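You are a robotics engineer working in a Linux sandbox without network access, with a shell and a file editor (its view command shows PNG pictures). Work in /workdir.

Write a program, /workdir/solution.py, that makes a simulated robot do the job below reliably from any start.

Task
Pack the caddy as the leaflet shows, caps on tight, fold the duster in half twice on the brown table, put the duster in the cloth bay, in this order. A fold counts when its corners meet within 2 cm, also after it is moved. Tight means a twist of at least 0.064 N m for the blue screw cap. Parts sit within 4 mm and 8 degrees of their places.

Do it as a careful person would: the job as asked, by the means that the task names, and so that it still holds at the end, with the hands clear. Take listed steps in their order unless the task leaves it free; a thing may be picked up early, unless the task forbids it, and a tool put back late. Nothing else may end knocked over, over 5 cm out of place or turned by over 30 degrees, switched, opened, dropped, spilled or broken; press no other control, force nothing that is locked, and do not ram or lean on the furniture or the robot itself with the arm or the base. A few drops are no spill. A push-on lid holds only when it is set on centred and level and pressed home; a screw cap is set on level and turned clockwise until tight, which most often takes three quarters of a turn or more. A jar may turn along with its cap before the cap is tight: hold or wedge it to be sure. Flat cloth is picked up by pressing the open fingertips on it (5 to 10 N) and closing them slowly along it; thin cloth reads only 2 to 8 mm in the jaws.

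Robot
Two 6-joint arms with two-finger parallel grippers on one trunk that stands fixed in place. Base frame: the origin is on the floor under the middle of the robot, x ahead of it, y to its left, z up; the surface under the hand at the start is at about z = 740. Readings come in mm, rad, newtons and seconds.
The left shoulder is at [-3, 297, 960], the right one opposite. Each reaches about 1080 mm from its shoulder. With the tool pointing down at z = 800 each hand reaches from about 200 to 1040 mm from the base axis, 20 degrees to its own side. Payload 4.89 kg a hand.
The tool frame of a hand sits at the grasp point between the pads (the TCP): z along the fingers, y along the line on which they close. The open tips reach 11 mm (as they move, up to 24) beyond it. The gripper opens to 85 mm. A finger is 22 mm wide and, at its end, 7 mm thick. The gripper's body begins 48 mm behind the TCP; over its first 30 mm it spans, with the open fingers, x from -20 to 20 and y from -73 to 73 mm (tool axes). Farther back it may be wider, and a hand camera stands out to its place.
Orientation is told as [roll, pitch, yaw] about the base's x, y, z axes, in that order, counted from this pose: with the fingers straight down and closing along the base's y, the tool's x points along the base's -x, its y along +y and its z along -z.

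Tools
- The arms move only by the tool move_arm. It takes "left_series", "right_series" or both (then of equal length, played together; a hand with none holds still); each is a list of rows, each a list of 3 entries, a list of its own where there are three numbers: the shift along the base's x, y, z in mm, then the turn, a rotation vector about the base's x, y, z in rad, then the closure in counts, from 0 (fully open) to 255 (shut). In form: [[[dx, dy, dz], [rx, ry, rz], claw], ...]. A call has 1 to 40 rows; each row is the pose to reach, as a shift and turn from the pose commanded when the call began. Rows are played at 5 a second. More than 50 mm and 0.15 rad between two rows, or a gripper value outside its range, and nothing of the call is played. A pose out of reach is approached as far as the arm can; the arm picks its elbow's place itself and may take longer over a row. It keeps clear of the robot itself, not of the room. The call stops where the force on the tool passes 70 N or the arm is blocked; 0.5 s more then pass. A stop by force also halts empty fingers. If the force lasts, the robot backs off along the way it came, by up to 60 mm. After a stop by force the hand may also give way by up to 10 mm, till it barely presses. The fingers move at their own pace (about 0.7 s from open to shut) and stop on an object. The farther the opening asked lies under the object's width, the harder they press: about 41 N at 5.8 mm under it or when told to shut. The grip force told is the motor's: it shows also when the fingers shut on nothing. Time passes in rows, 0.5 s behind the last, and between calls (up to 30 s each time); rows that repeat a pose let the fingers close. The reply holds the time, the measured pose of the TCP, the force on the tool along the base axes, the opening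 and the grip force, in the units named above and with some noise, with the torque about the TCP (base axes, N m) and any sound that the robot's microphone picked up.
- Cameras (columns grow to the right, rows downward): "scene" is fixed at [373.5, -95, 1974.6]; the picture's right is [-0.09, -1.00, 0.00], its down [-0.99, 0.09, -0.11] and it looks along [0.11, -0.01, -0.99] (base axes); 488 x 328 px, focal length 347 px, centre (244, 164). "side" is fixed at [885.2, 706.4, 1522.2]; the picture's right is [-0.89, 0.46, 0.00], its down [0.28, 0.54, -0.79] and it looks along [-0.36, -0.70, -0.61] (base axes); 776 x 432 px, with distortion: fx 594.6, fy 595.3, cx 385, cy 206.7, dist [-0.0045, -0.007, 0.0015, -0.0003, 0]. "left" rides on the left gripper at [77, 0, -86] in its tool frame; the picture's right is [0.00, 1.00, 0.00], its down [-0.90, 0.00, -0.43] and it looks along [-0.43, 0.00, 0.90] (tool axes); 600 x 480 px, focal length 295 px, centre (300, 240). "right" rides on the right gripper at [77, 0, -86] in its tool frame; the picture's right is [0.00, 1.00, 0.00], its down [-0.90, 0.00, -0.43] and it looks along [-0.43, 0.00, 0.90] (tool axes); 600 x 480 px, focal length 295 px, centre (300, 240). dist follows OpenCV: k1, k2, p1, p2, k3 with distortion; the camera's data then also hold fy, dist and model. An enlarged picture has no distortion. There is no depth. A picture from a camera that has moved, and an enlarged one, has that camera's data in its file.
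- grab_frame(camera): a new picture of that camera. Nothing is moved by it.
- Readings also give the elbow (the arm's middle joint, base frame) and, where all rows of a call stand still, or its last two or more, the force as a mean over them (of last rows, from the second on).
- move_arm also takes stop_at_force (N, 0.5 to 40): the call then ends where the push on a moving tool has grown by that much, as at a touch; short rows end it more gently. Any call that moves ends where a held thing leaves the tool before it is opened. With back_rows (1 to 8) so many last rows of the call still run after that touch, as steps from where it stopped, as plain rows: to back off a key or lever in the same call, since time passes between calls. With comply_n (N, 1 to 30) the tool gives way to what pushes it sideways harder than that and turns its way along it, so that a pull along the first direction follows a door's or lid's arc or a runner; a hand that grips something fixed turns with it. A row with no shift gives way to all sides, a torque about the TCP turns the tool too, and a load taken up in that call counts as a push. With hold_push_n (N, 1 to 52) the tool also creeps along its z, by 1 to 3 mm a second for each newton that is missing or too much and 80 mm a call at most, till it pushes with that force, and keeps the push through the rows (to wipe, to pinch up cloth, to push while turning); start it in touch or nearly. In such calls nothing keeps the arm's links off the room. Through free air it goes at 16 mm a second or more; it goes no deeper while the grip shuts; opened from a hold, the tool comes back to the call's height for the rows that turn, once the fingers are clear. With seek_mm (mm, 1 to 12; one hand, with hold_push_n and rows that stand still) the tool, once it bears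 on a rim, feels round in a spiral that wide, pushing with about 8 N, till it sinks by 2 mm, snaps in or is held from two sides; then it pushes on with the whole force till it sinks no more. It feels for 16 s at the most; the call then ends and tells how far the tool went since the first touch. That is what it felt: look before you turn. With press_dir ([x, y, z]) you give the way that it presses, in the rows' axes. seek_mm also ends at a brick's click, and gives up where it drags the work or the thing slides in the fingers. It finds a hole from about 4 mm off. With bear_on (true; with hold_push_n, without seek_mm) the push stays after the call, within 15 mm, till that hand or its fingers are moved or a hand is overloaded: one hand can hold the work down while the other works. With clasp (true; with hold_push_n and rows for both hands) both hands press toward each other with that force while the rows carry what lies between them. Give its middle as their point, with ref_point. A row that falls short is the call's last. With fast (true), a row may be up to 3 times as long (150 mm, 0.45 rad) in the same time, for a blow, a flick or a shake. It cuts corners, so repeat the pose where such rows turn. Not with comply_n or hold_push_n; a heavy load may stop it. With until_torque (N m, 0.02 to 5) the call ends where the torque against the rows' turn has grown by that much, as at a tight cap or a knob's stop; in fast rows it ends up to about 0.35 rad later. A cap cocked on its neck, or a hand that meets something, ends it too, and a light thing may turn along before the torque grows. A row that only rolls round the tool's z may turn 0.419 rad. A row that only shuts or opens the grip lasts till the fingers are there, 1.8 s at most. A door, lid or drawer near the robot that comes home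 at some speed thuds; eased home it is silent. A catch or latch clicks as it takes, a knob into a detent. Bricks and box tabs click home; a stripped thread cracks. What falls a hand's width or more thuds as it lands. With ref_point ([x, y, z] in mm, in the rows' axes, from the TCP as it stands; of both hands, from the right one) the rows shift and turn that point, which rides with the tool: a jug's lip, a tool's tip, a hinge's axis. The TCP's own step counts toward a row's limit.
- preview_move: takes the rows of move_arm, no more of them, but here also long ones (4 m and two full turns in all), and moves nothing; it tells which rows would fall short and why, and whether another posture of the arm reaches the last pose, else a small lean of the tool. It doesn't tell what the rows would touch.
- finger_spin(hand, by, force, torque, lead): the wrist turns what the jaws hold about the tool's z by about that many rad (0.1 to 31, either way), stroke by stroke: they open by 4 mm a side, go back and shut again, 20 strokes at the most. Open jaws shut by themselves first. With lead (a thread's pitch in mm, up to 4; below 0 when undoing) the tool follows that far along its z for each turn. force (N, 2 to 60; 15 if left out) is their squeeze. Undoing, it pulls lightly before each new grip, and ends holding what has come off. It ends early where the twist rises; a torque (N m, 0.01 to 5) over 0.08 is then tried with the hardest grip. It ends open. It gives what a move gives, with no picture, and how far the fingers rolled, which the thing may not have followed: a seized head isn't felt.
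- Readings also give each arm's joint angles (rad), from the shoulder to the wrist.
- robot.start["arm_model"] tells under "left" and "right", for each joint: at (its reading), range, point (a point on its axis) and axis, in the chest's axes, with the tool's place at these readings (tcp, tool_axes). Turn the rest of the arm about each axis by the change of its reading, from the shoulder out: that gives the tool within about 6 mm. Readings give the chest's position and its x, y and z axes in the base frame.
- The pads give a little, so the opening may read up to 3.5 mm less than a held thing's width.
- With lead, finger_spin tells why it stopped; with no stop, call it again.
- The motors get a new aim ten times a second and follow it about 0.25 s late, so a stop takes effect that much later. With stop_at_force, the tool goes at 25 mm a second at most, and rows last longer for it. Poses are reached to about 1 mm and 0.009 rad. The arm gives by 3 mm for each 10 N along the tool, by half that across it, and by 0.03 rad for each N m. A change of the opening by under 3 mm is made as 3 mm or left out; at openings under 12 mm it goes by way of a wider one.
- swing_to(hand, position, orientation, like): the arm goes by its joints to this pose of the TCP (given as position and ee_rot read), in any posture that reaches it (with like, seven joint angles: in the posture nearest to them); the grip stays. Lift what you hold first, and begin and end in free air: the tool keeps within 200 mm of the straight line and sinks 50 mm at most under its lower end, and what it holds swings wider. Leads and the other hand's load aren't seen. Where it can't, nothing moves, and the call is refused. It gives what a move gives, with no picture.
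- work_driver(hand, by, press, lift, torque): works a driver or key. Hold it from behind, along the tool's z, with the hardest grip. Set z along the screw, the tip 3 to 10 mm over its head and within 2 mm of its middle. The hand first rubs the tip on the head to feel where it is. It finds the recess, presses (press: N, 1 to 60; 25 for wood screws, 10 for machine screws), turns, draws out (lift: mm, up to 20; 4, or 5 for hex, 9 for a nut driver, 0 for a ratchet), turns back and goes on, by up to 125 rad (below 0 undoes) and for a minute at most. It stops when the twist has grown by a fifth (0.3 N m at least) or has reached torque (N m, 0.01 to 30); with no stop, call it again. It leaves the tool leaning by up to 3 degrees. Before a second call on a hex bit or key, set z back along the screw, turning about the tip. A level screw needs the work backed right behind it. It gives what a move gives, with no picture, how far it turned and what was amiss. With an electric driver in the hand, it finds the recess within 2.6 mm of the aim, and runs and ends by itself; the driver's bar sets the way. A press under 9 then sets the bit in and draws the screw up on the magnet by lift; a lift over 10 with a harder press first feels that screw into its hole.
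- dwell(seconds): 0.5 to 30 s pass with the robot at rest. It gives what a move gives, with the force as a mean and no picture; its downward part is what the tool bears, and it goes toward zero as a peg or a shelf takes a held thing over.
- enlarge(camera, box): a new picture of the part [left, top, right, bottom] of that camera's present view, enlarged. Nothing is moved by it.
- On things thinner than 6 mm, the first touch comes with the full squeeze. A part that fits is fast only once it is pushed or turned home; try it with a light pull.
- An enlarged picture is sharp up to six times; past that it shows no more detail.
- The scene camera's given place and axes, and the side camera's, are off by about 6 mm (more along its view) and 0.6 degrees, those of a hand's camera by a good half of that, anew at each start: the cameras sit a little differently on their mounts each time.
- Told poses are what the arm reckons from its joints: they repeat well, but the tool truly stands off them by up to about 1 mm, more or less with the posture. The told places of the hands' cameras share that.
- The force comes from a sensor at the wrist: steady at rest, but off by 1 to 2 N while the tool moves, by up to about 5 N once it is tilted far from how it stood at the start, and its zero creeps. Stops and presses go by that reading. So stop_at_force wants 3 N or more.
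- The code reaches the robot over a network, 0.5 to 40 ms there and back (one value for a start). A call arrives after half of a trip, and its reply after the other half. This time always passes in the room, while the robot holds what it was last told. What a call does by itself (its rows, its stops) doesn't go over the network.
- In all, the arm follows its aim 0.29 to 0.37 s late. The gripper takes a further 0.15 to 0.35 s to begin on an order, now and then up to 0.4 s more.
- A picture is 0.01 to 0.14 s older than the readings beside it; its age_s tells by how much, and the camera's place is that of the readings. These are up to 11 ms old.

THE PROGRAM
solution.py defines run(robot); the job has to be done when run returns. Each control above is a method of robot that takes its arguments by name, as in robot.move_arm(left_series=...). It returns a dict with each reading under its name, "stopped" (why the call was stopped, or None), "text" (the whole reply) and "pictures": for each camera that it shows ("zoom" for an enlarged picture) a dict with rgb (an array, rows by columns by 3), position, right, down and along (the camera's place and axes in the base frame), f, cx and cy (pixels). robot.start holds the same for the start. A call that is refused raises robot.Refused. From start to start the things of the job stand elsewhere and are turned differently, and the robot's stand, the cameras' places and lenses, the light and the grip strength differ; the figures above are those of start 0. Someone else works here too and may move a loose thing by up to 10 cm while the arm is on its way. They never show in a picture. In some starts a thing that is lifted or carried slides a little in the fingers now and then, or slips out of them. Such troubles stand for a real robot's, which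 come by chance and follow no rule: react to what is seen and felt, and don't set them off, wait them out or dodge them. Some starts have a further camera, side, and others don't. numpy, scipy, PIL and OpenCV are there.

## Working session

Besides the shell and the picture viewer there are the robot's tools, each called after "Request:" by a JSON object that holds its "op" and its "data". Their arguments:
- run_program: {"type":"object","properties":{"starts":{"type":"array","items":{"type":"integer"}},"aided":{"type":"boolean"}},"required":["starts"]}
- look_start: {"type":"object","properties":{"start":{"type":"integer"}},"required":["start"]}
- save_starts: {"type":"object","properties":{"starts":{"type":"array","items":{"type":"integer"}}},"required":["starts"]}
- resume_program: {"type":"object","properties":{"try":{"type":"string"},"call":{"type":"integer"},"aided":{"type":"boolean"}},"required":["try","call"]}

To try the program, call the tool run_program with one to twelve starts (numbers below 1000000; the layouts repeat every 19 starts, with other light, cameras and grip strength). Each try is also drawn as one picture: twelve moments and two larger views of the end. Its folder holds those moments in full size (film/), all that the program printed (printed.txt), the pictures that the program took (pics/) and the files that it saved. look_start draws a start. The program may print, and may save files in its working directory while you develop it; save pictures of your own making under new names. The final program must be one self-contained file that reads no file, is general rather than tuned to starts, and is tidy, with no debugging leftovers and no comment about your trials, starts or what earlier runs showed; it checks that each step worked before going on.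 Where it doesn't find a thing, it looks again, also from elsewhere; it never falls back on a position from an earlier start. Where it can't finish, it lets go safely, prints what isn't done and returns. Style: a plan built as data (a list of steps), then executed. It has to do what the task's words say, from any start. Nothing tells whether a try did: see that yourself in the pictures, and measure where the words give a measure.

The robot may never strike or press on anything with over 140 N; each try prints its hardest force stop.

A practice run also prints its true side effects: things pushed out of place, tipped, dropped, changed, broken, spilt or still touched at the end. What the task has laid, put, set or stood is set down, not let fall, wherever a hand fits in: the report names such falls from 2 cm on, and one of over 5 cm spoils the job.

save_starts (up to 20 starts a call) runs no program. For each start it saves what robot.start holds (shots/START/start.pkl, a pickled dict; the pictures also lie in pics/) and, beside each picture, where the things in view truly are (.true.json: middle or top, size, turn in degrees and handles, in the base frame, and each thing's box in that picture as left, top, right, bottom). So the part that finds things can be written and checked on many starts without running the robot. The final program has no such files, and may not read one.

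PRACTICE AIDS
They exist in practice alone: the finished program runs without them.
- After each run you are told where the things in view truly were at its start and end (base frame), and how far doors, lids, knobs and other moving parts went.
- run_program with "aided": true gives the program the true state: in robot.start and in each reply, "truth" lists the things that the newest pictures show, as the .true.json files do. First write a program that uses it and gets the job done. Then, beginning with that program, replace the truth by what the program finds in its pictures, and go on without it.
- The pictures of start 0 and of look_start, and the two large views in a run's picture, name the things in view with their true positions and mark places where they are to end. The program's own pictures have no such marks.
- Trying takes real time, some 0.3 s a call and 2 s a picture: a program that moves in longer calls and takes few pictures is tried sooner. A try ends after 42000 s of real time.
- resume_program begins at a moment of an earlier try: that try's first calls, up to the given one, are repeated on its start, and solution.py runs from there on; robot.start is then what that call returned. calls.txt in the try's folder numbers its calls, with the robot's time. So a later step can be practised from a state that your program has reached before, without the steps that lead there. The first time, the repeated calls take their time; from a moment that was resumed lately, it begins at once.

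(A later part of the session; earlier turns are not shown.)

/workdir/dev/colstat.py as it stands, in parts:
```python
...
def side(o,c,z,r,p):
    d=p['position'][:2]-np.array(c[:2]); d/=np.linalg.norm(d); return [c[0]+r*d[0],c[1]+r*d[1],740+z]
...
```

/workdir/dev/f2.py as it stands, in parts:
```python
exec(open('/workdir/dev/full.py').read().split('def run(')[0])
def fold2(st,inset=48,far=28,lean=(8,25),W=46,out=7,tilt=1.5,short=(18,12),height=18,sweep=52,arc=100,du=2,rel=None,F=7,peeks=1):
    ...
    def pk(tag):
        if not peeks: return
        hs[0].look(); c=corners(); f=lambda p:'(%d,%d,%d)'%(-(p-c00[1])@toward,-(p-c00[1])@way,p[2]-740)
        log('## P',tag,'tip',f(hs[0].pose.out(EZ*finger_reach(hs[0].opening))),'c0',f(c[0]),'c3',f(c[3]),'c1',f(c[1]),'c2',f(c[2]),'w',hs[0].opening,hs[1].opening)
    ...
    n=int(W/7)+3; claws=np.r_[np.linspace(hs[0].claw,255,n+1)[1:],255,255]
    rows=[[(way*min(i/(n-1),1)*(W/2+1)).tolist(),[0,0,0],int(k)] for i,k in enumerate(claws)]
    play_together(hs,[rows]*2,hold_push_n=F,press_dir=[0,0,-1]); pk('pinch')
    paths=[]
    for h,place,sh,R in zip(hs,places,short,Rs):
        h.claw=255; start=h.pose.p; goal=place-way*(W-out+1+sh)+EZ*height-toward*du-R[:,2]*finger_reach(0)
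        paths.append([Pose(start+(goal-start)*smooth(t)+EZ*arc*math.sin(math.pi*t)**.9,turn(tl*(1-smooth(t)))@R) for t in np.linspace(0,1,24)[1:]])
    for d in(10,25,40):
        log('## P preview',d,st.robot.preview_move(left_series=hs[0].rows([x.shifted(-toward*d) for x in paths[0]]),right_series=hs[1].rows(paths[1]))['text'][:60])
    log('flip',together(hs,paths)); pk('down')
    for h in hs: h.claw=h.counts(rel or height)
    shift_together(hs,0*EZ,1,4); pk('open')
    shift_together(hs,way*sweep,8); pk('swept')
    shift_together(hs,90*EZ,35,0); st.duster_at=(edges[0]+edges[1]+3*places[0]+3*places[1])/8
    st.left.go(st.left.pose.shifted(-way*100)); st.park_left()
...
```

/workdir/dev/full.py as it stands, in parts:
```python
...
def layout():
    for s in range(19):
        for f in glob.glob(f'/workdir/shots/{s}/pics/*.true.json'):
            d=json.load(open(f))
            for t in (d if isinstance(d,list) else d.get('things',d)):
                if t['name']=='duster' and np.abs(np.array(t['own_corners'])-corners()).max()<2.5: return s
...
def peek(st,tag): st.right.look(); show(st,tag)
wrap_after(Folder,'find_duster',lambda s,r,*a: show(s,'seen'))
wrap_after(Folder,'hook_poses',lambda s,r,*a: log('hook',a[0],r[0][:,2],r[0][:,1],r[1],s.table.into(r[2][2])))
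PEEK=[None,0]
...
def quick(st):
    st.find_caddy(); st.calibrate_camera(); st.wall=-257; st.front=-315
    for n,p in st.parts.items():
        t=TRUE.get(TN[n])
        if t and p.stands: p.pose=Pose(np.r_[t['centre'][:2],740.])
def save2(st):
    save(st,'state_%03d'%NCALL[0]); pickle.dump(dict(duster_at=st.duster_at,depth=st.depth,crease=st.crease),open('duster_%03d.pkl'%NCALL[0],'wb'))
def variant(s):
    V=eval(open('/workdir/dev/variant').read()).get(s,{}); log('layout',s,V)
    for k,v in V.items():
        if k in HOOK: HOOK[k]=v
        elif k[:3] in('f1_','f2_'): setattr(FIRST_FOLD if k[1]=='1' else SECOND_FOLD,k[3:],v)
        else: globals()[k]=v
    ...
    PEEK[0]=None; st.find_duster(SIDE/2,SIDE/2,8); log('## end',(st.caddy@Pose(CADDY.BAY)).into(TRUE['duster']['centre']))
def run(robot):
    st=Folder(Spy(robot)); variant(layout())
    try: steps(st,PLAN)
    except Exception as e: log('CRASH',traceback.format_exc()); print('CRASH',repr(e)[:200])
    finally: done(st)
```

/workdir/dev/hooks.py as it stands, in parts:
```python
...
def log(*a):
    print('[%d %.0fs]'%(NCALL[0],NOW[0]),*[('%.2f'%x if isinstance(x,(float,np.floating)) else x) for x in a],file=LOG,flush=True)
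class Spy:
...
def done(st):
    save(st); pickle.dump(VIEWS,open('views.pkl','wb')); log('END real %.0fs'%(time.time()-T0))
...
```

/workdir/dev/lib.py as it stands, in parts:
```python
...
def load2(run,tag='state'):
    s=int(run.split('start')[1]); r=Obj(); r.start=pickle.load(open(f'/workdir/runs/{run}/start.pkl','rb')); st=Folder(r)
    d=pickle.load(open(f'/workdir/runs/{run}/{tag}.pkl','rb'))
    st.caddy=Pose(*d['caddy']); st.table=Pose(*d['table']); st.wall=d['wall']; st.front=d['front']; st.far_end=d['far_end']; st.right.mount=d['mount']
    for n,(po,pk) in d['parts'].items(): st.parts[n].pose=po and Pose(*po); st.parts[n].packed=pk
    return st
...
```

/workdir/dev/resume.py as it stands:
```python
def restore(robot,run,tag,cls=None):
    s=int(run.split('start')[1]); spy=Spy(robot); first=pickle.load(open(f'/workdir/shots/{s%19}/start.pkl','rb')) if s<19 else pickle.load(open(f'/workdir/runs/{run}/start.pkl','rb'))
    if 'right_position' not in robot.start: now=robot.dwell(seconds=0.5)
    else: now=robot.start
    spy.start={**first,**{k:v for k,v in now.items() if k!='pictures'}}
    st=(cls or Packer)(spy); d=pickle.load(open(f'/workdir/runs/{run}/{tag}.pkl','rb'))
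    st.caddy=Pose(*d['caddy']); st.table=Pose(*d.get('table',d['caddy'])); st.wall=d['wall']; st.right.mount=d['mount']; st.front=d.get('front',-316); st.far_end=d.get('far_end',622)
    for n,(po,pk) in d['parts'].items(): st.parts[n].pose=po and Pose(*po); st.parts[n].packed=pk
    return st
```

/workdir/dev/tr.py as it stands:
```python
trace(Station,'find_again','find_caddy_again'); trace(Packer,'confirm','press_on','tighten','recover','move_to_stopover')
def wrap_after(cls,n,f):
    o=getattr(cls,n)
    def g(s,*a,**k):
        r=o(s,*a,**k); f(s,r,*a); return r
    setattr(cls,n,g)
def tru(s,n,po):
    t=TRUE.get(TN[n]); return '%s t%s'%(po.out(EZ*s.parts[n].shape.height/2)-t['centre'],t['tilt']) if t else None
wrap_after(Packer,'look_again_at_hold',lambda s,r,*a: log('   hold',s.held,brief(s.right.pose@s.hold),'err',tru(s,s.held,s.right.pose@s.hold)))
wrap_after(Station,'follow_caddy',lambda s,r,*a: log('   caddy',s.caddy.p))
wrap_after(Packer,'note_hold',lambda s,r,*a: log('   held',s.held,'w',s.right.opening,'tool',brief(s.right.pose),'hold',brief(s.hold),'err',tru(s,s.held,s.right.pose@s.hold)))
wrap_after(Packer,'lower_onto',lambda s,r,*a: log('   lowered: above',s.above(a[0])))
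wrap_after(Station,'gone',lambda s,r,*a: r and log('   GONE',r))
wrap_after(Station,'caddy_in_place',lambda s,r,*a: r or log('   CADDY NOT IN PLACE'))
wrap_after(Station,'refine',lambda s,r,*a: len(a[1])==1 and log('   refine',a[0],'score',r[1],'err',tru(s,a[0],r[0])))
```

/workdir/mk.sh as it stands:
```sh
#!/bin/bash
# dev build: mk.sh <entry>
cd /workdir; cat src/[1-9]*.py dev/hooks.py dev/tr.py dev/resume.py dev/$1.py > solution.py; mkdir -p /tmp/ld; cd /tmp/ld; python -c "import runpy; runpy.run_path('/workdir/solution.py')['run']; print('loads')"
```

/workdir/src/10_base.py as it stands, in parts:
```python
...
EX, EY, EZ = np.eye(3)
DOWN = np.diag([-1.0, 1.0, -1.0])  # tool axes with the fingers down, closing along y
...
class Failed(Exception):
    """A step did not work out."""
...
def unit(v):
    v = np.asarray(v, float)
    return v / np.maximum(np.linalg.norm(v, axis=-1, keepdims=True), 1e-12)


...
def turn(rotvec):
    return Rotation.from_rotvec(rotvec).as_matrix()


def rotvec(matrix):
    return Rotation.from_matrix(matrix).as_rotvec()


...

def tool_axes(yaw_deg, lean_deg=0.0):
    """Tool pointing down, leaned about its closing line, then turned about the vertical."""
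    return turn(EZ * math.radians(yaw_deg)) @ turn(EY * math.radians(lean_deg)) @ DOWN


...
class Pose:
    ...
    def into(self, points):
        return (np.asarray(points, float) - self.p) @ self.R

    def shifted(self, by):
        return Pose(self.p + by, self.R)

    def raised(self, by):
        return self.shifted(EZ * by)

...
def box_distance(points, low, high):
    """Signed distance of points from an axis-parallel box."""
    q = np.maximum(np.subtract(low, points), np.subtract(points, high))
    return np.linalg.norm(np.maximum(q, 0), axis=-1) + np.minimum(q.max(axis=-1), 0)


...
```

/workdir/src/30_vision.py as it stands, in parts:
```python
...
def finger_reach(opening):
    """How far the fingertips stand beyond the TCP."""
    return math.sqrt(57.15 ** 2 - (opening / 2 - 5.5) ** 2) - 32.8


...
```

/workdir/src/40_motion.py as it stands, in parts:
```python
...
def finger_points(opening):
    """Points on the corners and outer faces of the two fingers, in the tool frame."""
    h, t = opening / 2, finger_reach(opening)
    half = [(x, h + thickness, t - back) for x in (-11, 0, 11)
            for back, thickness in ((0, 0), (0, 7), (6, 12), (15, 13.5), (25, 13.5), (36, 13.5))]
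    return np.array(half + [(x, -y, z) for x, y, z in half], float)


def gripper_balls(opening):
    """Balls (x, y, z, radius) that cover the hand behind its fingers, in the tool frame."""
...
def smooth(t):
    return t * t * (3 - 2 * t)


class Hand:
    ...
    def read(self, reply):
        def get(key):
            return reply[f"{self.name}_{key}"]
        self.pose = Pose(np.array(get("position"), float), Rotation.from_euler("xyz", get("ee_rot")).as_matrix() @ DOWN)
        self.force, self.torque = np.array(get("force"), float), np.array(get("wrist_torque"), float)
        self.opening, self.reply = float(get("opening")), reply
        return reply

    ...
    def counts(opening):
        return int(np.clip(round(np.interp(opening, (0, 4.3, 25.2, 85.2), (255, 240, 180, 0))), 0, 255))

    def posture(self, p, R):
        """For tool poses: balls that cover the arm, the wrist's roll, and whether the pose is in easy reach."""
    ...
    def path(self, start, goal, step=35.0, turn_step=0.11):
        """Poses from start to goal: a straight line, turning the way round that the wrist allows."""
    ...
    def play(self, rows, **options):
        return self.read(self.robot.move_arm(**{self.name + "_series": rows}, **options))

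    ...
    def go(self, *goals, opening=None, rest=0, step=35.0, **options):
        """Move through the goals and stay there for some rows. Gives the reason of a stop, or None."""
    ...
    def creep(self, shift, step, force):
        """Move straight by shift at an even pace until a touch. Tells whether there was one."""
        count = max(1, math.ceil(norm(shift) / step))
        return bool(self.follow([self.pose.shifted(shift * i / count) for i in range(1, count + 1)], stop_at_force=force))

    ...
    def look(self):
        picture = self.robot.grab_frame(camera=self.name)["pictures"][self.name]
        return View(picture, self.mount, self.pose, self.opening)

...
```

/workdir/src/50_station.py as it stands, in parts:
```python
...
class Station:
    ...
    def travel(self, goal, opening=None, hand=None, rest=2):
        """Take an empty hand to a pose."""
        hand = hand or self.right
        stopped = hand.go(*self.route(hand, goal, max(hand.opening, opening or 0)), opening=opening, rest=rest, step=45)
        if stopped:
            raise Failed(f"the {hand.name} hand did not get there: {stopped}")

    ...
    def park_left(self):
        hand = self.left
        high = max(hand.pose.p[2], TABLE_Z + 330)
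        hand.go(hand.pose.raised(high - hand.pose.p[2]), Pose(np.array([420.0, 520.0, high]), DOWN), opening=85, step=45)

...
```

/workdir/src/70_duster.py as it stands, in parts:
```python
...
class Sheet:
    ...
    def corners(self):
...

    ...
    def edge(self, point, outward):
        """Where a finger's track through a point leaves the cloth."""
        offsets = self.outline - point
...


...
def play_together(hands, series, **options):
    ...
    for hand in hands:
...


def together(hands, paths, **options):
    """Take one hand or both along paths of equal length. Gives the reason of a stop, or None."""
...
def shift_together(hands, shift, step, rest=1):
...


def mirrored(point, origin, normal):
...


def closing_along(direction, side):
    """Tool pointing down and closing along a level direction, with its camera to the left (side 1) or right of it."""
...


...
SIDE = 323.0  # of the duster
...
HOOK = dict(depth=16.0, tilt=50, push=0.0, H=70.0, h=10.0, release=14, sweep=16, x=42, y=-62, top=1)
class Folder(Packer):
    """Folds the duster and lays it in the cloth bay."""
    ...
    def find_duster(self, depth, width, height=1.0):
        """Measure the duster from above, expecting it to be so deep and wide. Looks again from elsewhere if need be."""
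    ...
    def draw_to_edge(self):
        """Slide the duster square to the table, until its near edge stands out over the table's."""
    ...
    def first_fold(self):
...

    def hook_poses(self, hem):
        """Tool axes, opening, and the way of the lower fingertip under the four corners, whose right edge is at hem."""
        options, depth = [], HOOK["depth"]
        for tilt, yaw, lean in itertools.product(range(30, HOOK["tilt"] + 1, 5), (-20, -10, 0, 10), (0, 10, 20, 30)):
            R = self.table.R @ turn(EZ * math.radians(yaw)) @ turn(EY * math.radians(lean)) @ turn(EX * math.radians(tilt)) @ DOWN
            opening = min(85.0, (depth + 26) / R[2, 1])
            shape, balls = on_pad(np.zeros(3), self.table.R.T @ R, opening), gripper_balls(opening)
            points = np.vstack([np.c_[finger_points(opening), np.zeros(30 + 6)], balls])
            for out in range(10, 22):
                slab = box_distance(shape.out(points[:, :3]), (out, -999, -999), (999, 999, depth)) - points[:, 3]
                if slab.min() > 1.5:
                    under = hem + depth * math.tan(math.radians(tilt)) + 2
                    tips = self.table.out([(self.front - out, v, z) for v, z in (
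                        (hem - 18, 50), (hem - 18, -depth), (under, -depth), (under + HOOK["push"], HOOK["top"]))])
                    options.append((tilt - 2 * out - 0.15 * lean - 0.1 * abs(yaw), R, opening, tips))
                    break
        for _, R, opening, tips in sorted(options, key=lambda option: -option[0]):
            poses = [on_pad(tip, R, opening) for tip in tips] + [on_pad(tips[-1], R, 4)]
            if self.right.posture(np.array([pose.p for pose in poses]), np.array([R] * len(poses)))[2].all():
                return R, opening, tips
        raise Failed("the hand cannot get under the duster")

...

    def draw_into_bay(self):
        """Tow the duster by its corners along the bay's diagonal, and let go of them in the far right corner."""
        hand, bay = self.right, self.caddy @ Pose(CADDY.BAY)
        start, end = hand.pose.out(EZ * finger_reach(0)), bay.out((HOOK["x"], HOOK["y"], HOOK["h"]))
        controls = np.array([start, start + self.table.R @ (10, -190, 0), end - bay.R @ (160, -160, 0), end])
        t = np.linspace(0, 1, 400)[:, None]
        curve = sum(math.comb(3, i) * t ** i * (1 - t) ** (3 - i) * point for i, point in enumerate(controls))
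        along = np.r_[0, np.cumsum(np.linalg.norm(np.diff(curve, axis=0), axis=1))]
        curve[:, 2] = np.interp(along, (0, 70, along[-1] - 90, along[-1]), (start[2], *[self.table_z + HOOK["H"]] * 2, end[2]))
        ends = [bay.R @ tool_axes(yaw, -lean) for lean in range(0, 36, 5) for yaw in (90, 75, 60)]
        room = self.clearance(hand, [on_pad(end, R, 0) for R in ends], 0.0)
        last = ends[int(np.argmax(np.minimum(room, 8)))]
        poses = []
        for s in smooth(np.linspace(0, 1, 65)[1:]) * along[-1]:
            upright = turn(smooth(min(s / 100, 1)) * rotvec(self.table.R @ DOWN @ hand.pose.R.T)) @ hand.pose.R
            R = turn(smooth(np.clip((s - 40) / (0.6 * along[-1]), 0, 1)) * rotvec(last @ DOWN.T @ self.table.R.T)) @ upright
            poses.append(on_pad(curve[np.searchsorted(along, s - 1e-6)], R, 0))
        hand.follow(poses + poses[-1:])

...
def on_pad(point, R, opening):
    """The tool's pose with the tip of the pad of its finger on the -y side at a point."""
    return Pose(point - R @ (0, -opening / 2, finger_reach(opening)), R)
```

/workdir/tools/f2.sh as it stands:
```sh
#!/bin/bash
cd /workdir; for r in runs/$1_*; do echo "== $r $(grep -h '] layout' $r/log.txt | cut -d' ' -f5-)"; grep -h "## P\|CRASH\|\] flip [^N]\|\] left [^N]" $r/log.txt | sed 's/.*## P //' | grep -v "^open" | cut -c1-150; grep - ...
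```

```bash
cd /workdir && tools/f2.sh 037 | cut -c1-140 | head -70; cat dev/v5.py
```

```text
== runs/037_start0 {}
pinch tip (48,274,3) c0 (13,277,29) c3 (7,276,36) c1 (2,5,-3) c2 (3,-1,10) w 3.10 2.40
preview 10 every row is in reach
preview 25 every row is in reach
preview 40 every row is in reach
down tip (48,46,15) c0 (13,47,42) c3 (6,43,49) c1 (2,5,-1) c2 (2,-2,2) w 3.10 2.40
swept tip (47,-3,14) c0 (11,-4,16) c3 (-1,-15,28) c1 (0,5,-1) c2 (0,-2,3) w 18.00 17.60
seen 3d 28 c1 [-333,287,-5] rel [[0,-7,0],[-2,-28,-4],[5,-16,13]] top 779 open 0.25 w 84.50
lifted 3d 109 c1 [-333,284,-5] rel [[-1,-7,7],[31,-60,73],[41,-61,80]] top 816 open 0.27 w 7.20
== runs/037_start1 {'lean': (5, 30)}
pinch tip (46,274,2) c0 (14,286,4) c3 (2,274,32) c1 (3,2,0) c2 (4,-9,9) w 3.00 4.40
preview 10 every row is in reach
preview 25 every row is in reach
preview 40 every row is in reach
down tip (47,43,15) c0 (16,55,17) c3 (4,47,44) c1 (2,3,-2) c2 (3,-8,3) w 3.00 3.00
swept tip (46,-7,14) c0 (6,9,20) c3 (-5,-20,17) c1 (-3,7,-2) c2 (-5,-5,2) w 18.10 17.80
seen 3d 29 c1 [-333,290,-4] rel [[-1,-13,2],[-6,-28,-3],[3,-7,12]] top 764 open 0.28 w 85.10
lifted 3d 71 c1 [-324,228,1] rel [[19,7,65],[15,1,69],[21,10,64]] top 815 open 0.25 w 5.20
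== runs/037_start10 {'lean': (0, 30)}
pinch tip (47,275,1) c0 (13,293,11) c3 (6,278,40) c1 (1,2,0) c2 (2,-4,9) w 3.50 2.40
preview 10 every row is in reach
preview 25 every row is in reach
preview 40 every row is in reach
down tip (48,49,15) c0 (11,64,24) c3 (7,46,54) c1 (1,2,-2) c2 (1,-4,3) w 3.50 2.40
swept tip (48,-2,14) c0 (8,8,27) c3 (-6,-6,-9) c1 (-5,5,-11) c2 (-7,-1,-10) w 18.50 18.50
seen 3d 35 c1 [-338,291,-12] rel [[-3,-7,1],[-2,-12,2],[10,-13,31]] top 768 open 0.27 w 84.50
lifted 3d 97 c1 [-327,240,-3] rel [[2,-12,7],[21,7,66],[32,-6,91]] top 828 open 0.26 w 7.30
== runs/037_start12 {'lean': (15, 15)}
pinch tip (42,278,4) c0 (13,299,9) c3 (12,301,11) c1 (2,4,1) c2 (-3,2,12) w 2.90 5.10
preview 10 every row is in reach
preview 25 every row is in reach
preview 40 left hand would fall short: row 16, 17, 18, 19, 20, 21, 22, 
down tip (43,52,15) c0 (12,72,16) c3 (13,75,17) c1 (4,-1,1) c2 (-2,-5,3) w 2.90 2.60
swept tip (42,2,14) c0 (-1,0,17) c3 (-1,-5,18) c1 (1,-1,1) c2 (-5,-4,3) w 17.90 18.20
seen 3d 18 c1 [-326,276,1] rel [[-7,-2,2],[-3,-3,17],[-1,3,16]] top 762 open 0.28 w 85.10
lifted 3d 10 c1 [-293,237,71] rel [[-7,-2,4],[-5,-6,7],[-5,-1,4]] top 818 open 0.24 w 3.50
== runs/037_start2 {}
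pinch tip (48,275,2) c0 (17,290,11) c3 (15,278,41) c1 (4,1,1) c2 (4,-6,9) w 8.40 5.20
preview 10 every row is in reach
preview 25 every row is in reach
preview 40 every row is in reach
down tip (50,48,16) c0 (18,60,6) c3 (19,38,52) c1 (4,0,0) c2 (5,-8,4) w 8.40 2.40
swept tip (50,-3,16) c0 (31,59,6) c3 (-2,-6,-1) c1 (0,1,-3) c2 (-1,-5,-3) w 17.50 18.50
seen 3d 75 c1 [-331,283,-3] rel [[0,-8,0],[-1,-9,2],[31,59,9]] top 768 open 0.28 w 84.70
lifted 3d 68 c1 [-301,243,61] rel [[0,-8,13],[-2,-8,16],[1,46,-25]] top 817 open 0.24 w 3.10
== runs/037_start3 {'inset': 42}
pinch tip (36,279,2) c0 (1,288,3) c3 (2,294,15) c1 (0,2,1) c2 (-5,0,11) w 6.30 3.70
preview 10 every row is in reach
preview 25 every row is in reach
preview 40 every row is in reach
down tip (37,54,15) c0 (2,61,14) c3 (5,69,29) c1 (0,2,0) c2 (-7,0,3) w 4.80 3.30
swept tip (36,3,13) c0 (-5,39,16) c3 (-7,9,32) c1 (-6,5,-1) c2 (-13,5,0) w 17.80 18.50
seen 3d 62 c1 [-333,286,-1] rel [[-7,-1,1],[-6,-30,1],[0,29,20]] top 771 open 0.27 w 85.10
lifted 3d 103 c1 [-332,282,1] rel [[-7,-2,4],[22,-63,79],[20,-5,55]] top 819 open 0.28 w 1.90
== runs/037_start4 {'W': 54, 'sweep': 60}
[43 148s] CRASH Traceback (most recent call last):
== runs/037_start9 {'lean': (12, 20)}
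pinch tip (47,277,3) c0 (9,296,12) c3 (11,297,13) c1 (1,4,0) c2 (2,1,12) w 8.10 4.80
preview 10 every row is in reach
preview 25 every row is in reach
preview 40 every row is in reach
down tip (48,51,15) c0 (5,60,8) c3 (7,64,20) c1 (0,0,0) c2 (0,-3,3) w 8.10 3.00
swept tip (48,0,15) c0 (4,2,15) c3 (7,-5,12) c1 (0,0,-2) c2 (0,-3,3) w 18.10 18.10
seen 3d 22 c1 [-331,279,-2] rel [[-1,-4,4],[6,-6,14],[4,5,21]] top 765 open 0.28 w 84.70
lifted 3d 11 c1 [-299,240,71] rel [[-1,-4,5],[5,-7,7],[2,-1,4]] top 818 open 0.24 w 4.10
# v5.py idx runs: contrast crop of the idx-th 'seen' view with true corners
import sys,re; exec(open('/workdir/dev/lib.py').read())
ims=[];ks=[]
for run in sys.argv[3:]:
    run=run.split('/')[-1]; D=pickle.load(open(f'/workdir/runs/{run}/views.pkl','rb'))
    L=[int(m[1]) for l in open(f'/workdir/runs/{run}/log.txt') for m in [re.match(r'\[(\d+) .*## seen ',l)] if m]
    for j in map(int,sys.argv[1].split(',')):
        if j>=len(L): continue
        d=D[L[j]]; v=mkview(d); m=v.mask('yellow'); ys,xs=np.nonzero(m); cx,cy=int(np.median(xs)),int(np.median(ys))
        x0,y0=max(cx-120,0),max(cy-120,0)
        im=cv2.resize(v.rgb[y0:y0+240,x0:x0+240],None,fx=2,fy=2,interpolation=cv2.INTER_CUBIC)
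        g=cv2.createCLAHE(2,(3,3)).apply(im[...,1]); im=np.dstack([g]*3)
        if d['corners']:
          for i,c in enumerate(v.project(np.array(d['corners']))):
            p=((c-(x0,y0))*2).astype(int); cv2.circle(im,tuple(int(a) for a in p),4,[(255,0,0),(0,255,0),(0,0,255),(255,0,255)][i],-1)
        ims.append(im); ks.append(run)
mont(ims,'/workdir/view/b.png',int(sys.argv[2]),1440//int(sys.argv[2]),ks)
```

View /workdir/start0/pics/000_side.png

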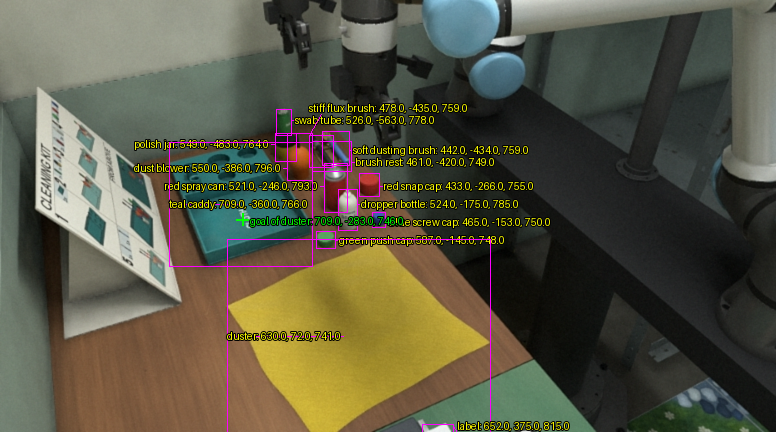

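```bash
cd /workdir && cat src/30_vision.py; cat dev/lib.py
```

```text
# -------------------------------------------------------------------------------------- vision

#          name: (hue range in degrees, saturation range, brightness range)
COLOURS = {
    "red": ((-25, 13), (0.36, 1.0), (0.10, 1.0)),
    "orange": ((12, 33), (0.68, 1.0), (0.12, 1.0)),
    "amber": ((26, 68), (0.55, 1.0), (0.08, 1.0)),
    "yellow": ((36, 70), (0.36, 1.0), (0.15, 1.0)),
    "green": ((85, 152), (0.20, 1.0), (0.08, 1.0)),
    "teal": ((162, 200), (0.25, 1.0), (0.08, 1.0)),
    "blue": ((204, 275), (0.20, 1.0), (0.08, 1.0)),
    "brown": ((10, 38), (0.22, 0.66), (0.12, 1.0)),
    "pale": ((-60, 300), (0.0, 0.40), (0.22, 1.0)),
    "grey": ((-60, 300), (0.0, 0.26), (0.30, 1.0)),
    "slate": ((-60, 300), (0.0, 0.34), (0.0, 0.64)),
    "black": ((-60, 300), (0.0, 0.62), (0.0, 0.55)),
}
MOUNT_ARM = 300.0  # a mount's turn is kept as the shift that it makes at this distance


class Camera:
    """A camera's place and lens; mount corrects its told place (shift and turn, own axes)."""

    def __init__(self, picture, told, mount, hand, opening):
        self.height, self.width = picture["rgb"].shape[:2]
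        self.focal = np.array([picture["f"], picture.get("fy", picture["f"])], float)
        self.centre = np.array([picture["cx"], picture["cy"]], float)
        self.told, self.hand, self.opening = told, hand, opening
        self.remount(mount)

    def remount(self, mount):
        self.camera = self.told @ Pose(mount[:3], turn(mount[3:] / MOUNT_ARM))
        self.eye = self.camera.p

    def project(self, points):
        local = self.camera.into(points)
        return self.centre + self.focal * local[..., :2] / np.maximum(local[..., 2:], 1.0)

    def on_level(self, pixels, z):
        """Where the rays of pixels meet the level z."""
        flat = (np.asarray(pixels, float) - self.centre) / self.focal
        rays = np.concatenate([flat, np.ones(flat.shape[:-1] + (1,))], axis=-1) @ self.camera.R.T
        return self.eye + rays * (z - self.eye[2]) / np.minimum(rays[..., 2:], -1e-3)

    def sees(self, points, others=()):
        """Which points are in the picture and hidden neither by the gripper nor by other things."""
        pixels = self.project(points)
        seen = ((pixels > 3) & (pixels < (self.width - 3, self.height - 3))).all(axis=-1)
        if self.hand is not None:
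            eye, ends = self.hand.into(self.eye), self.hand.into(points)
            for low, high in gripper_boxes(self.opening):
                with np.errstate(divide="ignore", invalid="ignore"):
                    a, b = (low - eye) / (ends - eye), (high - eye) / (ends - eye)
                enter, leave = np.minimum(a, b).max(axis=-1), np.maximum(a, b).min(axis=-1)
                seen &= ~((enter < leave) & (enter < 1) & (leave > 0))
        for shape, pose in others:
            seen &= ~shape.hides(pose.into(points), pose.into(self.eye), 1.0)
        return seen


class View(Camera):
    """A picture with its camera."""

    def __init__(self, picture, mount=np.zeros(6), hand=None, opening=None):
        axes = Rotation.from_matrix(np.array([picture["right"], picture["down"], picture["along"]], float).T).as_matrix()
        super().__init__(picture, Pose(np.array(picture["position"], float), axes), mount, hand, opening)
        self.rgb = np.ascontiguousarray(picture["rgb"], np.uint8)
        self.tones = cv2.GaussianBlur(np.sqrt(self.rgb.astype(np.float32) + 10), (0, 0), 1.0)
        self.hsv = cv2.cvtColor(cv2.GaussianBlur(self.rgb.astype(np.float32) / 255, (0, 0), 0.8), cv2.COLOR_RGB2HSV)
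        self.masks = {}

    def mask(self, colour):
        if colour not in self.masks:
            values = ((self.hsv[..., 0] + 60) % 360 - 60, self.hsv[..., 1], self.hsv[..., 2])
            self.masks[colour] = np.all([(v >= a) & (v <= b) for v, (a, b) in zip(values, COLOURS[colour])], axis=0)
            if colour == "black":  # only what is narrow, and darker than what lies on both sides of it
                size = int(self.focal[0] * 32 / max(self.eye[2] - TABLE_Z - 20, 110)) | 1
                self.masks[colour] &= values[2] < 0.75 * cv2.morphologyEx(values[2], cv2.MORPH_CLOSE, np.ones((size, size)))
        return self.masks[colour]

    def pixels(self):
        return np.stack(np.meshgrid(np.arange(self.width), np.arange(self.height)), axis=-1) + 0.5

    def shows(self, colour, points):
        u, v = np.moveaxis(self.project(points), -1, 0)
        return self.mask(colour)[np.clip(v, 0, self.height - 1).astype(int), np.clip(u, 0, self.width - 1).astype(int)]


def finger_reach(opening):
    """How far the fingertips stand beyond the TCP."""
    return math.sqrt(57.15 ** 2 - (opening / 2 - 5.5) ** 2) - 32.8


def gripper_boxes(opening):
    """Boxes in the tool frame that cover what the hand's camera sees of its own gripper."""
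    h, t = opening / 2, finger_reach(opening)
    half = [((-12.5, h - 1, t - 42), (12.5, h + 14, t + 1.5)), ((-19, h - 3, -110), (19, h + 32, t - 37)),
            ((-21, 0, -110), (21, 75, -51))]
    mirrored = [((low[0], -high[1], low[2]), (high[0], -low[1], high[2])) for low, high in half]
    return [(np.array(low, float), np.array(high, float)) for low, high in half + mirrored]


class Edges:
    """The edge strength in a picture across a predicted contour, and how the contour moves with a pose."""
    STEP = 0.5

    def __init__(self, view, points, tangents, twists, pivot, reach_px):
        self.pixels = view.project(points)
        along = unit(view.project(points + 0.1 * tangents) - self.pixels)
        self.normals = np.c_[along[:, 1], -along[:, 0]]
        moved = points + 0.01 * (twists[:, None, :3] + np.cross(twists[:, None, 3:], points - pivot))
        self.gain = ((view.project(moved) - self.pixels) * self.normals).sum(axis=-1).T / 0.01
        offsets = np.arange(-math.ceil(reach_px) - 2, math.ceil(reach_px) + 2.01, self.STEP)
        tones = 0
        for side in (-1.5, 0.0, 1.5):
            at = (self.pixels + side * along - 0.5)[:, None] + offsets[:, None] * self.normals[:, None]
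            tones = tones + cv2.remap(view.tones, at.astype(np.float32), None, cv2.INTER_LINEAR,
                                      borderMode=cv2.BORDER_REPLICATE) / 3
        self.strength = np.linalg.norm(tones[:, 2:] - tones[:, :-2], axis=2)
        self.offsets = offsets[1:-1]

    def votes(self, moves):
        """For each trial move of the pose, how much of the contour then lies on edges."""
        index = np.rint((moves @ self.gain.T - self.offsets[0]) / self.STEP).astype(int)
        wide = cv2.dilate(np.minimum(self.strength, 0.7).astype(np.float32), np.ones((1, 5), np.uint8))
        return wide[np.arange(len(wide)), np.clip(index, 0, len(self.offsets) - 1)].sum(axis=1)

    def nearest(self, reach_px):
        """Offset in pixels of the likeliest edge at each point, and whether there is one."""
        s, rows = self.strength, np.arange(len(self.strength))
        peaks = np.where((s[:, 1:-1] >= s[:, :-2]) & (s[:, 1:-1] >= s[:, 2:]), s[:, 1:-1], 0)
        i = np.argmax(peaks * np.exp(-0.5 * (self.offsets[1:-1] / reach_px * 1.3) ** 2), axis=1) + 1
        a, b, c = s[rows, i - 1], s[rows, i], s[rows, i + 1]
        fraction = np.clip(0.5 * (a - c) / np.minimum(a - 2 * b + c, -1e-6), -1, 1)
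        return self.offsets[i] + self.STEP * fraction, peaks[rows, i - 1] > 0.14


def robust_step(gain, offsets, scale_px, prior_weight, prior_offset):
    """Least squares that gives little weight to stray edges."""
    step = np.zeros(gain.shape[1])
    for scale in (3 * scale_px, 2 * scale_px, scale_px, scale_px, scale_px):
        weight = 1 / (1 + ((offsets - gain @ step) / scale) ** 2) ** 2
        normal = (gain.T * weight) @ gain + np.diag(prior_weight)
        step = np.linalg.solve(normal, (gain.T * weight) @ offsets - prior_weight * prior_offset)
    return step


def slide(direction, span, doubt=None):
    """A freedom of a fit: shift along a direction, searched over +-span."""
    return np.r_[direction, 0, 0, 0], span, doubt or max(span, 3.0)


def tip(axis, span_deg, doubt_deg=None):
    """A freedom of a fit: turn about an axis through the pivot, searched over +-span_deg."""
    return np.r_[0, 0, 0, np.radians(axis)], span_deg, doubt_deg or max(span_deg, 2.0)


def visible_contour(view, shape, pose, others):
    points, tangents = shape.contour(pose.into(view.eye))
    points, tangents = pose.out(points), tangents @ pose.R.T
    seen = view.sees(points, others)
    return points[seen], tangents[seen]


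def fit(views, shape, pose, freedoms, others=(), pivot=None):
    """Fit a shape's contour to pictures. Gives the pose and the share of the contour that lies on edges."""
    twists, spans, doubts = (np.array(column, float) for column in zip(*freedoms))
    pivot_local = np.zeros(3) if pivot is None else pose.into(pivot)
    total, quality = np.zeros(len(twists)), 0.0
    for reach_px in (None, None, 4.0, 2.5, 2.0):
        centre, edges = pose.out(pivot_local), []
        for view in views:
            points, tangents = visible_contour(view, shape, pose, others)
            if len(points) >= 8:
                px_per_mm = view.focal[0] / max(view.camera.into(centre)[2], 30.0)
                reach = reach_px or min(4 + 1.2 * norm(spans) * px_per_mm, 160)
                edges.append(Edges(view, points, tangents, twists, centre, reach))
        if not edges:
            return pose, 0.0
        gain = np.vstack([e.gain for e in edges])
        if reach_px is None:
            halves = np.minimum(spans * np.abs(gain).mean(axis=0) / 1.2, 24 if (spans > 0).sum() < 3 else 9)
            ticks = [np.linspace(-s, s, 2 * math.ceil(h) + 1) if h > 0 else [0.0] for s, h in zip(spans, halves)]
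            moves = np.array(list(itertools.product(*ticks)))
            nearness = 1 - 0.03 * ((moves / np.maximum(spans, 1e-6)) ** 2).sum(axis=1)
            step = moves[np.argmax(sum(e.votes(moves) for e in edges) * nearness)]
            spans = spans * 0.3
        else:
            offsets, found = (np.concatenate(column) for column in zip(*(e.nearest(reach_px) for e in edges)))
            step = robust_step(gain[found], offsets[found], reach_px / 2, 4 / doubts ** 2, total)
            quality = float(np.mean(found & (np.abs(offsets - gain @ step) < 1.5)))
            total += step
        twist = step @ twists
        pose = pose.turned(turn(twist[3:]), centre).shifted(twist[:3])
    return pose, quality


def colour_match(views, shape, feet, R, others=None, spill=0.7):
    """How well a part with its foot at each of these places agrees with the colours, and how much of it shows.

    Without others, the test is the quick one: fewer points, and only the part's middle has to be in sight.
    """
    points, normals, areas, colours = (column[::3] if others is None else column for column in shape.skin)
    points, normals = feet[:, None] + points @ R.T, normals @ R.T
    hit, seen, beyond, rim = np.zeros((4, *points.shape[:2]))
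    whole = np.full(len(feet), 1e-6)
    for view in views:
        cosine = (unit(view.eye - points) * normals).sum(axis=-1)
        if others is None:
            in_sight = view.sees(points.mean(axis=1))[:, None]
        else:
            in_sight = view.sees(points.reshape(-1, 3), others).reshape(cosine.shape)
        facing, grazing = np.maximum(cosine, 0) * areas, (np.abs(cosine) < 0.4) * in_sight
        seen += facing * in_sight
        rim += grazing
        whole = np.maximum(whole, facing.sum(axis=1))
        for colour in set(colours):
            band = colours == colour
            hit[:, band] += (facing * in_sight)[:, band] * view.shows(colour, points[:, band])
            beyond[:, band] += grazing[:, band] * view.shows(colour, points[:, band] + 9 * normals[band])
    # Each colour has to show for itself, however small its band, and has to end at the part's outline.
    bands = [(hit[:, colours == c].sum(axis=1), seen[:, colours == c].sum(axis=1) + 1e-6) for c in set(colours)]
    score = np.exp(sum(np.log(0.04 + 0.96 * h / s) * np.sqrt(s) for h, s in bands) / sum(np.sqrt(s) for _, s in bands))
    return score * (1 - spill * (beyond.sum(axis=1) / (rim.sum(axis=1) + 1)) ** 2), seen.sum(axis=1) / whole


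def edge_matches(view, shape, pose):
    """Points of a fitted shape (own frame), the pixels of their edges, and the edges' normals."""
    points, tangents = visible_contour(view, shape, pose, ())
    edges = Edges(view, points, tangents, np.zeros((1, 6)), pose.p, 3)
    offsets, found = edges.nearest(2.5)
    pixels = edges.pixels + offsets[:, None] * edges.normals
    return pose.into(points)[found], pixels[found], edges.normals[found]


def calibrate(matches, caddy, deck_z=None):
    """Solve for the camera's mount and the caddy's pose from the caddy's edges as matched in several views."""
    def caddy_at(x):
        return Pose(caddy.p + x[6:9], turn(EZ * x[9] / MOUNT_ARM) @ caddy.R)

    def residuals(x):
        pose, result = caddy_at(x), [0.3 * x[:6]]
        for view, points, pixels, normals in matches:
            view.remount(x[:6])
            result.append(((view.project(pose.out(points)) - pixels) * normals).sum(axis=1))
        if deck_z is not None:
            result.append(np.full(200, 3 * (pose.p[2] + CADDY.DECK_Z - deck_z)))
        return np.concatenate(result)

    x = least_squares(residuals, np.zeros(10)).x
    solution = least_squares(residuals, x, loss="soft_l1", f_scale=0.5)
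    return solution.x[:6], caddy_at(solution.x), float(np.median(np.abs(solution.fun)))
import sys,pickle,time,glob; sys.path.insert(0,'/workdir/tools'); from truth import truth; from mont import mont
exec(''.join(open(f).read() for f in sorted(glob.glob('/workdir/src/[1-8]*.py'))))
np.set_printoptions(precision=2,suppress=True,linewidth=170)
TN={'dropper bottle':'dropper bottle','spray can':'red spray can','dust blower':'dust blower','polish jar':'polish jar','swab tube':'swab tube','blue cap':'blue screw cap','red cap':'red snap cap','green cap':'green push cap','blue brush':'soft dusting brush','black brush':'stiff flux brush'}
class Obj: pass
def station(s):
    r=Obj(); r.start=pickle.load(open(f'/workdir/shots/{s%19}/start.pkl','rb')); return Station(r)
def mkview(d,mount=None):
    p=dict(d); p['rgb']=cv2.imdecode(d['rgb'],1)
    v=View(p,np.zeros(6) if mount is None else mount,d['hand'] and Pose(*d['hand']),d['w'])
    if mount is None: v.camera=Pose(*d['cam']); v.eye=v.camera.p
    v.call=d['call']; return v
def views(run,mount=None):
    return {k:mkview(d,mount) for k,d in pickle.load(open(f'/workdir/runs/{run}/views.pkl','rb')).items()}
def load(run,tag='state'):
    st=station(int(run.split('start')[1])); d=pickle.load(open(f'/workdir/runs/{run}/{tag}.pkl','rb'))
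    st.caddy=Pose(*d['caddy']); st.table=Pose(*d.get('table',d['caddy'])); st.wall=d['wall']; st.right.mount=d['mount']
    for n,(po,pk) in d['parts'].items():
        if n in st.parts: st.parts[n].pose=po and Pose(*po); st.parts[n].packed=pk
    return st
def draw(v,items,scale=1.0):
    im=cv2.resize(v.rgb,None,fx=scale,fy=scale,interpolation=cv2.INTER_CUBIC); im=(255*(im/255.)**.75).astype(np.uint8)
    for sh,po in items:
        for u in v.project(visible_contour(v,sh,po,())[0])*scale: cv2.circle(im,(int(u[0]),int(u[1])),1,(0,255,255),-1)
    return im
def load2(run,tag='state'):
    s=int(run.split('start')[1]); r=Obj(); r.start=pickle.load(open(f'/workdir/runs/{run}/start.pkl','rb')); st=Folder(r)
    d=pickle.load(open(f'/workdir/runs/{run}/{tag}.pkl','rb'))
    st.caddy=Pose(*d['caddy']); st.table=Pose(*d['table']); st.wall=d['wall']; st.front=d['front']; st.far_end=d['far_end']; st.right.mount=d['mount']
    for n,(po,pk) in d['parts'].items(): st.parts[n].pose=po and Pose(*po); st.parts[n].packed=pk
    return st
def state_at(run,n): return [f for f in sorted(glob.glob(f'/workdir/runs/{run}/state_*.pkl')) if int(f[-7:-4])<=n][-1].split('/')[-1][:-4]
```

```bash
cd /workdir && cp src/70_duster.py dev/old70b.py && python - <<'E'
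import sys; sys.path.insert(0,'tools')
s=open('src/70_duster.py').read()
a=s.index('    def hook_poses('); b=s.index('    def draw_into_bay(')
new='''    def hook_poses(self, hand, hem):
        """Tool axes, opening, and the way of the lower fingertip under a near corner, from the hand's own side."""
        options, depth, inward = [], HOOK["depth"], hand.inward
        for tilt, yaw, lean in itertools.product(range(30, HOOK["tilt"] + 1, 5), (-20, -10, 0, 10), (0, 10, 20, 30)):
            R = self.table.R @ tool_axes(inward * yaw, lean, inward * tilt)
            opening = min(85.0, (depth + 26) / abs(R[2, 1]))
            shape, balls = on_pad(np.zeros(3), self.table.R.T @ R, opening), gripper_balls(opening)
            points = np.vstack([np.c_[finger_points(opening), np.zeros(30 + 6)], balls])
            for out in range(10, 22):
                slab = box_distance(shape.out(points[:, :3]), (out, -999, -999), (999, 999, depth)) - points[:, 3]
                if slab.min() > 1.5:
                    under = depth * math.tan(math.radians(tilt)) + 2
                    tips = self.table.out([(self.front - out, hem + inward * v, z) for v, z in (
                        (-18, 50), (-18, -depth), (under, -depth), (under + HOOK["push"], HOOK["top"]))])
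                    options.append((tilt - 2 * out - 0.15 * lean - 0.1 * abs(yaw), R, opening, tips))
                    break
        for _, R, opening, tips in sorted(options, key=lambda option: -option[0]):
            poses = [on_pad(tip, R, opening) for tip in tips] + [on_pad(tips[-1], R, 4)]
            if hand.posture(np.array([pose.p for pose in poses]), np.array([R] * len(poses)))[2].all():
                return R, opening, tips
        raise Failed("the hand cannot get under the duster")

    def hook(self, hand, sheet):
        """Put one finger under the near corner on the hand's side, where it overhangs, and shut the other on it."""
        outline = self.table.into(sheet.outline)
        hem = hand.inward * (hand.inward * outline[outline[:, 0] < self.front + 5, 1]).min()
        R, opening, tips = self.hook_poses(hand, hem)
        poses = [on_pad(tip, R, opening) for tip in tips]
        self.travel(poses[0], opening, hand, rest=0)
        hand.go(poses[1].raised(HOOK["depth"] + 8), step=20)
        hand.creep(poses[1].p - hand.pose.p, 4, 8)
        hand.go(*poses[1:3], step=8)
        hand.go(poses[3], step=6, rest=1)
        openings = np.r_[np.linspace(opening, 0, 9)[1:], 0, 0]
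        hand.play([hand.rows([on_pad(tips[-1], R, max(w, 4))])[0][:2] + [hand.counts(w)] for w in openings])
        hand.claw = 255
        return hem

    def grip_corners(self):
        self.hook(self.right, self.find_duster(SIDE / 2, SIDE / 2, 4))

'''
s=s[:a]+new+s[b:]
s=s.replace('''    """The tool's pose with the tip of the pad of its finger on the -y side at a point."""
    return Pose(point - R @ (0, -opening / 2, finger_reach(opening)), R)''','''    """The tool's pose with the tip of the pad of its lower finger at a point."""
    return Pose(point - R @ (0, -math.copysign(opening / 2, R[2, 1]), finger_reach(opening)), R)''')
open('src/70_duster.py','w').write(s)
s=open('src/10_base.py').read()
s=s.replace('''def tool_axes(yaw_deg, lean_deg=0.0):
    """Tool pointing down, leaned about its closing line, then turned about the vertical."""
    return turn(EZ * math.radians(yaw_deg)) @ turn(EY * math.radians(lean_deg)) @ DOWN''','''def tool_axes(yaw_deg, lean_deg=0.0, tilt_deg=0.0):
    """Tool pointing down, tilted toward y, leaned toward -x, then turned about the vertical."""
    return Rotation.from_euler("xyz", (tilt_deg, lean_deg, yaw_deg), degrees=True).as_matrix() @ DOWN''')
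open('src/10_base.py','w').write(s)
E
sed -i "s/wrap_after(Folder,'hook_poses',lambda s,r,\*a: log('hook',a\[0\]/wrap_after(Folder,'hook_poses',lambda s,r,*a: log('hook',a[1]/" dev/full.py
cat > dev/f3.py <<'E'
exec(open('/workdir/dev/full.py').read().split('def run(')[0])
def fold2(st,far=28,lean=(5,10),W=46,out=7,tilt=1.5,short=(2,12),height=(10,18),sweep=52,arc=(110,100),du=0,rel=(12,18),F=7,peeks=1,end=20,rise=0):
    hs=[st.left,st.right]; L,Rh=hs; sheet=st.find_duster(SIDE/2,SIDE,4); point,toward=st.crease; way=np.cross(EZ,toward)
    pt=point+toward*far; edge,place=sheet.edge(pt,-way),sheet.edge(pt,way); c00=corners()
    def pk(tag):
        if not peeks: return
        L.look(); c=corners(); f=lambda p:'(%d,%d,%d)'%(-(p-c00[1])@toward,-(p-c00[1])@way,p[2]-740)
        log('## P',tag,'tip',f(L.pose.out(EZ*finger_reach(L.opening))),'c0',f(c[0]),'c3',f(c[3]),'c1',f(c[1]),'c2',f(c[2]),'w',L.opening,Rh.opening)
    Rf=turn(-way*math.radians(lean[1]))@closing_along(way,1); tl=np.cross(way,EZ)*math.radians(tilt)
    pose=Pose(edge+way*(W/2-out)-Rf[:,2]*finger_reach(W)+EZ*(7+abs(Rf[2,0])*11),turn(tl)@Rf)
    st.travel(pose.raised(70),W,Rh,rest=0)
    hem=st.hook(L,sheet); pk('hook')
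    o=st.table.into(sheet.outline); o=o[o[:,0]<st.front+5]; tip=L.pose.out(EZ*finger_reach(0)); t=st.table.into(tip)
    deep=hem-t[1]; mid=(hem+o[:,1].min())/2; nearL=sheet.edge(tip+toward*-25,toward)
    # mirror image of the tip about the middle line
    m=(sheet.near_left+sheet.near_right)/2; a=unit(sheet.near_right-sheet.near_left); target=mirrored(tip,m,a); target=target+way*(st.table.into(target)[1]-(o[:,1].min()+deep))
    target[2]=st.table_z
    shift_together([Rh],-70*EZ,25,2)
    for _ in range(3):
        together([Rh],[[Rh.pose]*6],hold_push_n=F,press_dir=[0,0,-1])
        if Rh.force[2]>F-2: break
    n=int(W/7)+3; claws=np.r_[np.linspace(Rh.claw,255,n+1)[1:],255,255]
    rows=[[(way*min(i/(n-1),1)*(W/2+1)).tolist(),[0,0,0],int(k)] for i,k in enumerate(claws)]
    play_together([Rh],[rows],hold_push_n=F,press_dir=[0,0,-1]); Rh.claw=255; pk('pinch')
    Re=turn(way*math.radians(lean[0]))@turn(-toward*math.radians(end))@closing_along(way,-1)
    goals=[(target-way*short[0]+EZ*height[0]-toward*du,Re),(place-way*(W-out+1+short[1])+EZ*height[1],Rf)]; paths=[]
    for h,(g,R),ar in zip(hs,goals,arc):
        s0=h.pose.out(EZ*finger_reach(0)); rv=rotvec(R@h.pose.R.T)
        paths.append([on_pad(s0+(g-s0)*smooth(t)+EZ*ar*math.sin(math.pi*t)**.9,turn(rv*smooth(t))@h.pose.R,0) for t in np.linspace(0,1,24)[1:]])
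    for d in(0,25):
        log('## P preview',d,st.robot.preview_move(left_series=L.rows([x.shifted(-toward*d) for x in paths[0]]),right_series=Rh.rows(paths[1]))['text'][:60])
    log('flip',together(hs,paths)); pk('down')
    for h,r in zip(hs,rel): h.claw=h.counts(r)
    shift_together(hs,0*EZ,1,4); pk('open')
    shift_together(hs,way*sweep,8); pk('swept')
    shift_together(hs,90*EZ,35,0); st.duster_at=(sheet.middle+ (place+target)/2)/2
    L.go(L.pose.shifted(-way*100)); st.park_left()
def run(robot):
    st=Folder(Spy(robot)); V=eval(open('/workdir/dev/variant').read()).get(layout(),{}); log('layout',0,V)
    try:
        quick(st); st.draw_to_edge(); st.first_fold(); save2(st); fold2(st,**V); st.grip_corners(); PEEK[0]=None
        st.right.go(st.right.pose.shifted(np.array([30,-40,60.]))); peek(st,'lifted')
    except Exception as e: log('CRASH',traceback.format_exc()); print('CRASH',repr(e)[:200])
    finally: done(st)
E
cat > /tmp/t.py <<'E'
exec(open('/workdir/dev/lib.py').read())
for run in sorted(glob.glob('/workdir/runs/037_*')):
    run=run.split('/')[-1]; st=load2(run)
    R,op,tips=st.hook_poses(st.left,st.far_end-28); print(run,st.caddy.p,R[:,2],op,st.table.into(tips[-1]),st.left.posture(on_pad(tips[-1],R,4).p,R)[1])
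    toward=-st.table.R[:,0]; way=np.cross(EZ,toward)
    Re=turn(way*math.radians(5))@turn(-toward*math.radians(20))@closing_along(way,-1); print('  end z',Re[:,2],Re[:,0],[st.left.posture(on_pad(st.table.out((st.front-12,v,10)),Re,0).p,Re)[2] for v in (300,240)])
E
python /tmp/t.py
```

```text
037_start0 [ 707.95 -360.28  739.69] [ 0.06 -0.79 -0.6 ] 58.34578769608861 [-328.    580.93    1.  ] 0.18653657149482092
  end z [ 0.08  0.34 -0.94] [-1.   -0.01 -0.09] [np.True_, np.True_]
037_start1 [ 657.66 -359.83  738.99] [-0.04 -0.83 -0.56] 63.30888899143961 [-332.    580.93    1.  ] 0.2689575941645867
  end z [ 0.08  0.34 -0.94] [-1.   -0.   -0.09] [np.True_, np.True_]
037_start10 [ 608.53 -461.38  739.66] [-0.14 -0.57 -0.81] 74.3543754525848 [-330.   588.8    1. ] -0.03552650964939434
  end z [ 0.08  0.34 -0.94] [-1.   -0.   -0.09] [np.True_, np.True_]
037_start12 [ 759.36 -510.    739.83] [ 0.26 -0.72 -0.64] 54.82710615195572 [-327.    580.93    1.  ] -0.6258698476949272
  end z [ 0.08  0.34 -0.94] [-1.   -0.   -0.09] [np.True_, np.True_]
037_start2 [ 608.49 -359.29  739.74] [-0.29 -0.5  -0.81] 85.0 [-332.    590.76    1.  ] 0.27375524523243927
  end z [ 0.08  0.34 -0.94] [-1.   -0.   -0.09] [np.True_, np.True_]
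037_start3 [ 758.84 -409.47  739.44] [ 0.26 -0.72 -0.64] 54.82710615195571 [-327.    580.93    1.  ] -0.14108674652739353
  end z [ 0.08  0.34 -0.94] [-1.   -0.   -0.09] [np.True_, np.True_]
037_start4 [ 757.88 -358.44  739.63] [ 0.26 -0.72 -0.64] 54.827106151955725 [-327.    580.93    1.  ] 0.13222092820075176
  end z [ 0.08  0.34 -0.94] [-1.   -0.   -0.09] [np.True_, np.True_]
037_start9 [ 759.28 -409.65  739.91] [ 0.26 -0.72 -0.64] 54.8271061519557 [-327.    578.93    1.  ] -0.15372476945949065
  end z [ 0.08  0.34 -0.94] [-1.   -0.   -0.09] [np.True_, np.True_]
```

```bash
cd /workdir && cat > dev/variant <<'E'
{0:dict(),1:dict(end=0,lean=(10,12)),2:dict(),3:dict(end=35),
 4:dict(height=(14,20),rel=(14,18)),10:dict(lean=(0,15)),9:dict(end=30,lean=(8,12)),12:dict(end=10,lean=(10,12))}
E
./mk.sh f3
```

```text
loads
```

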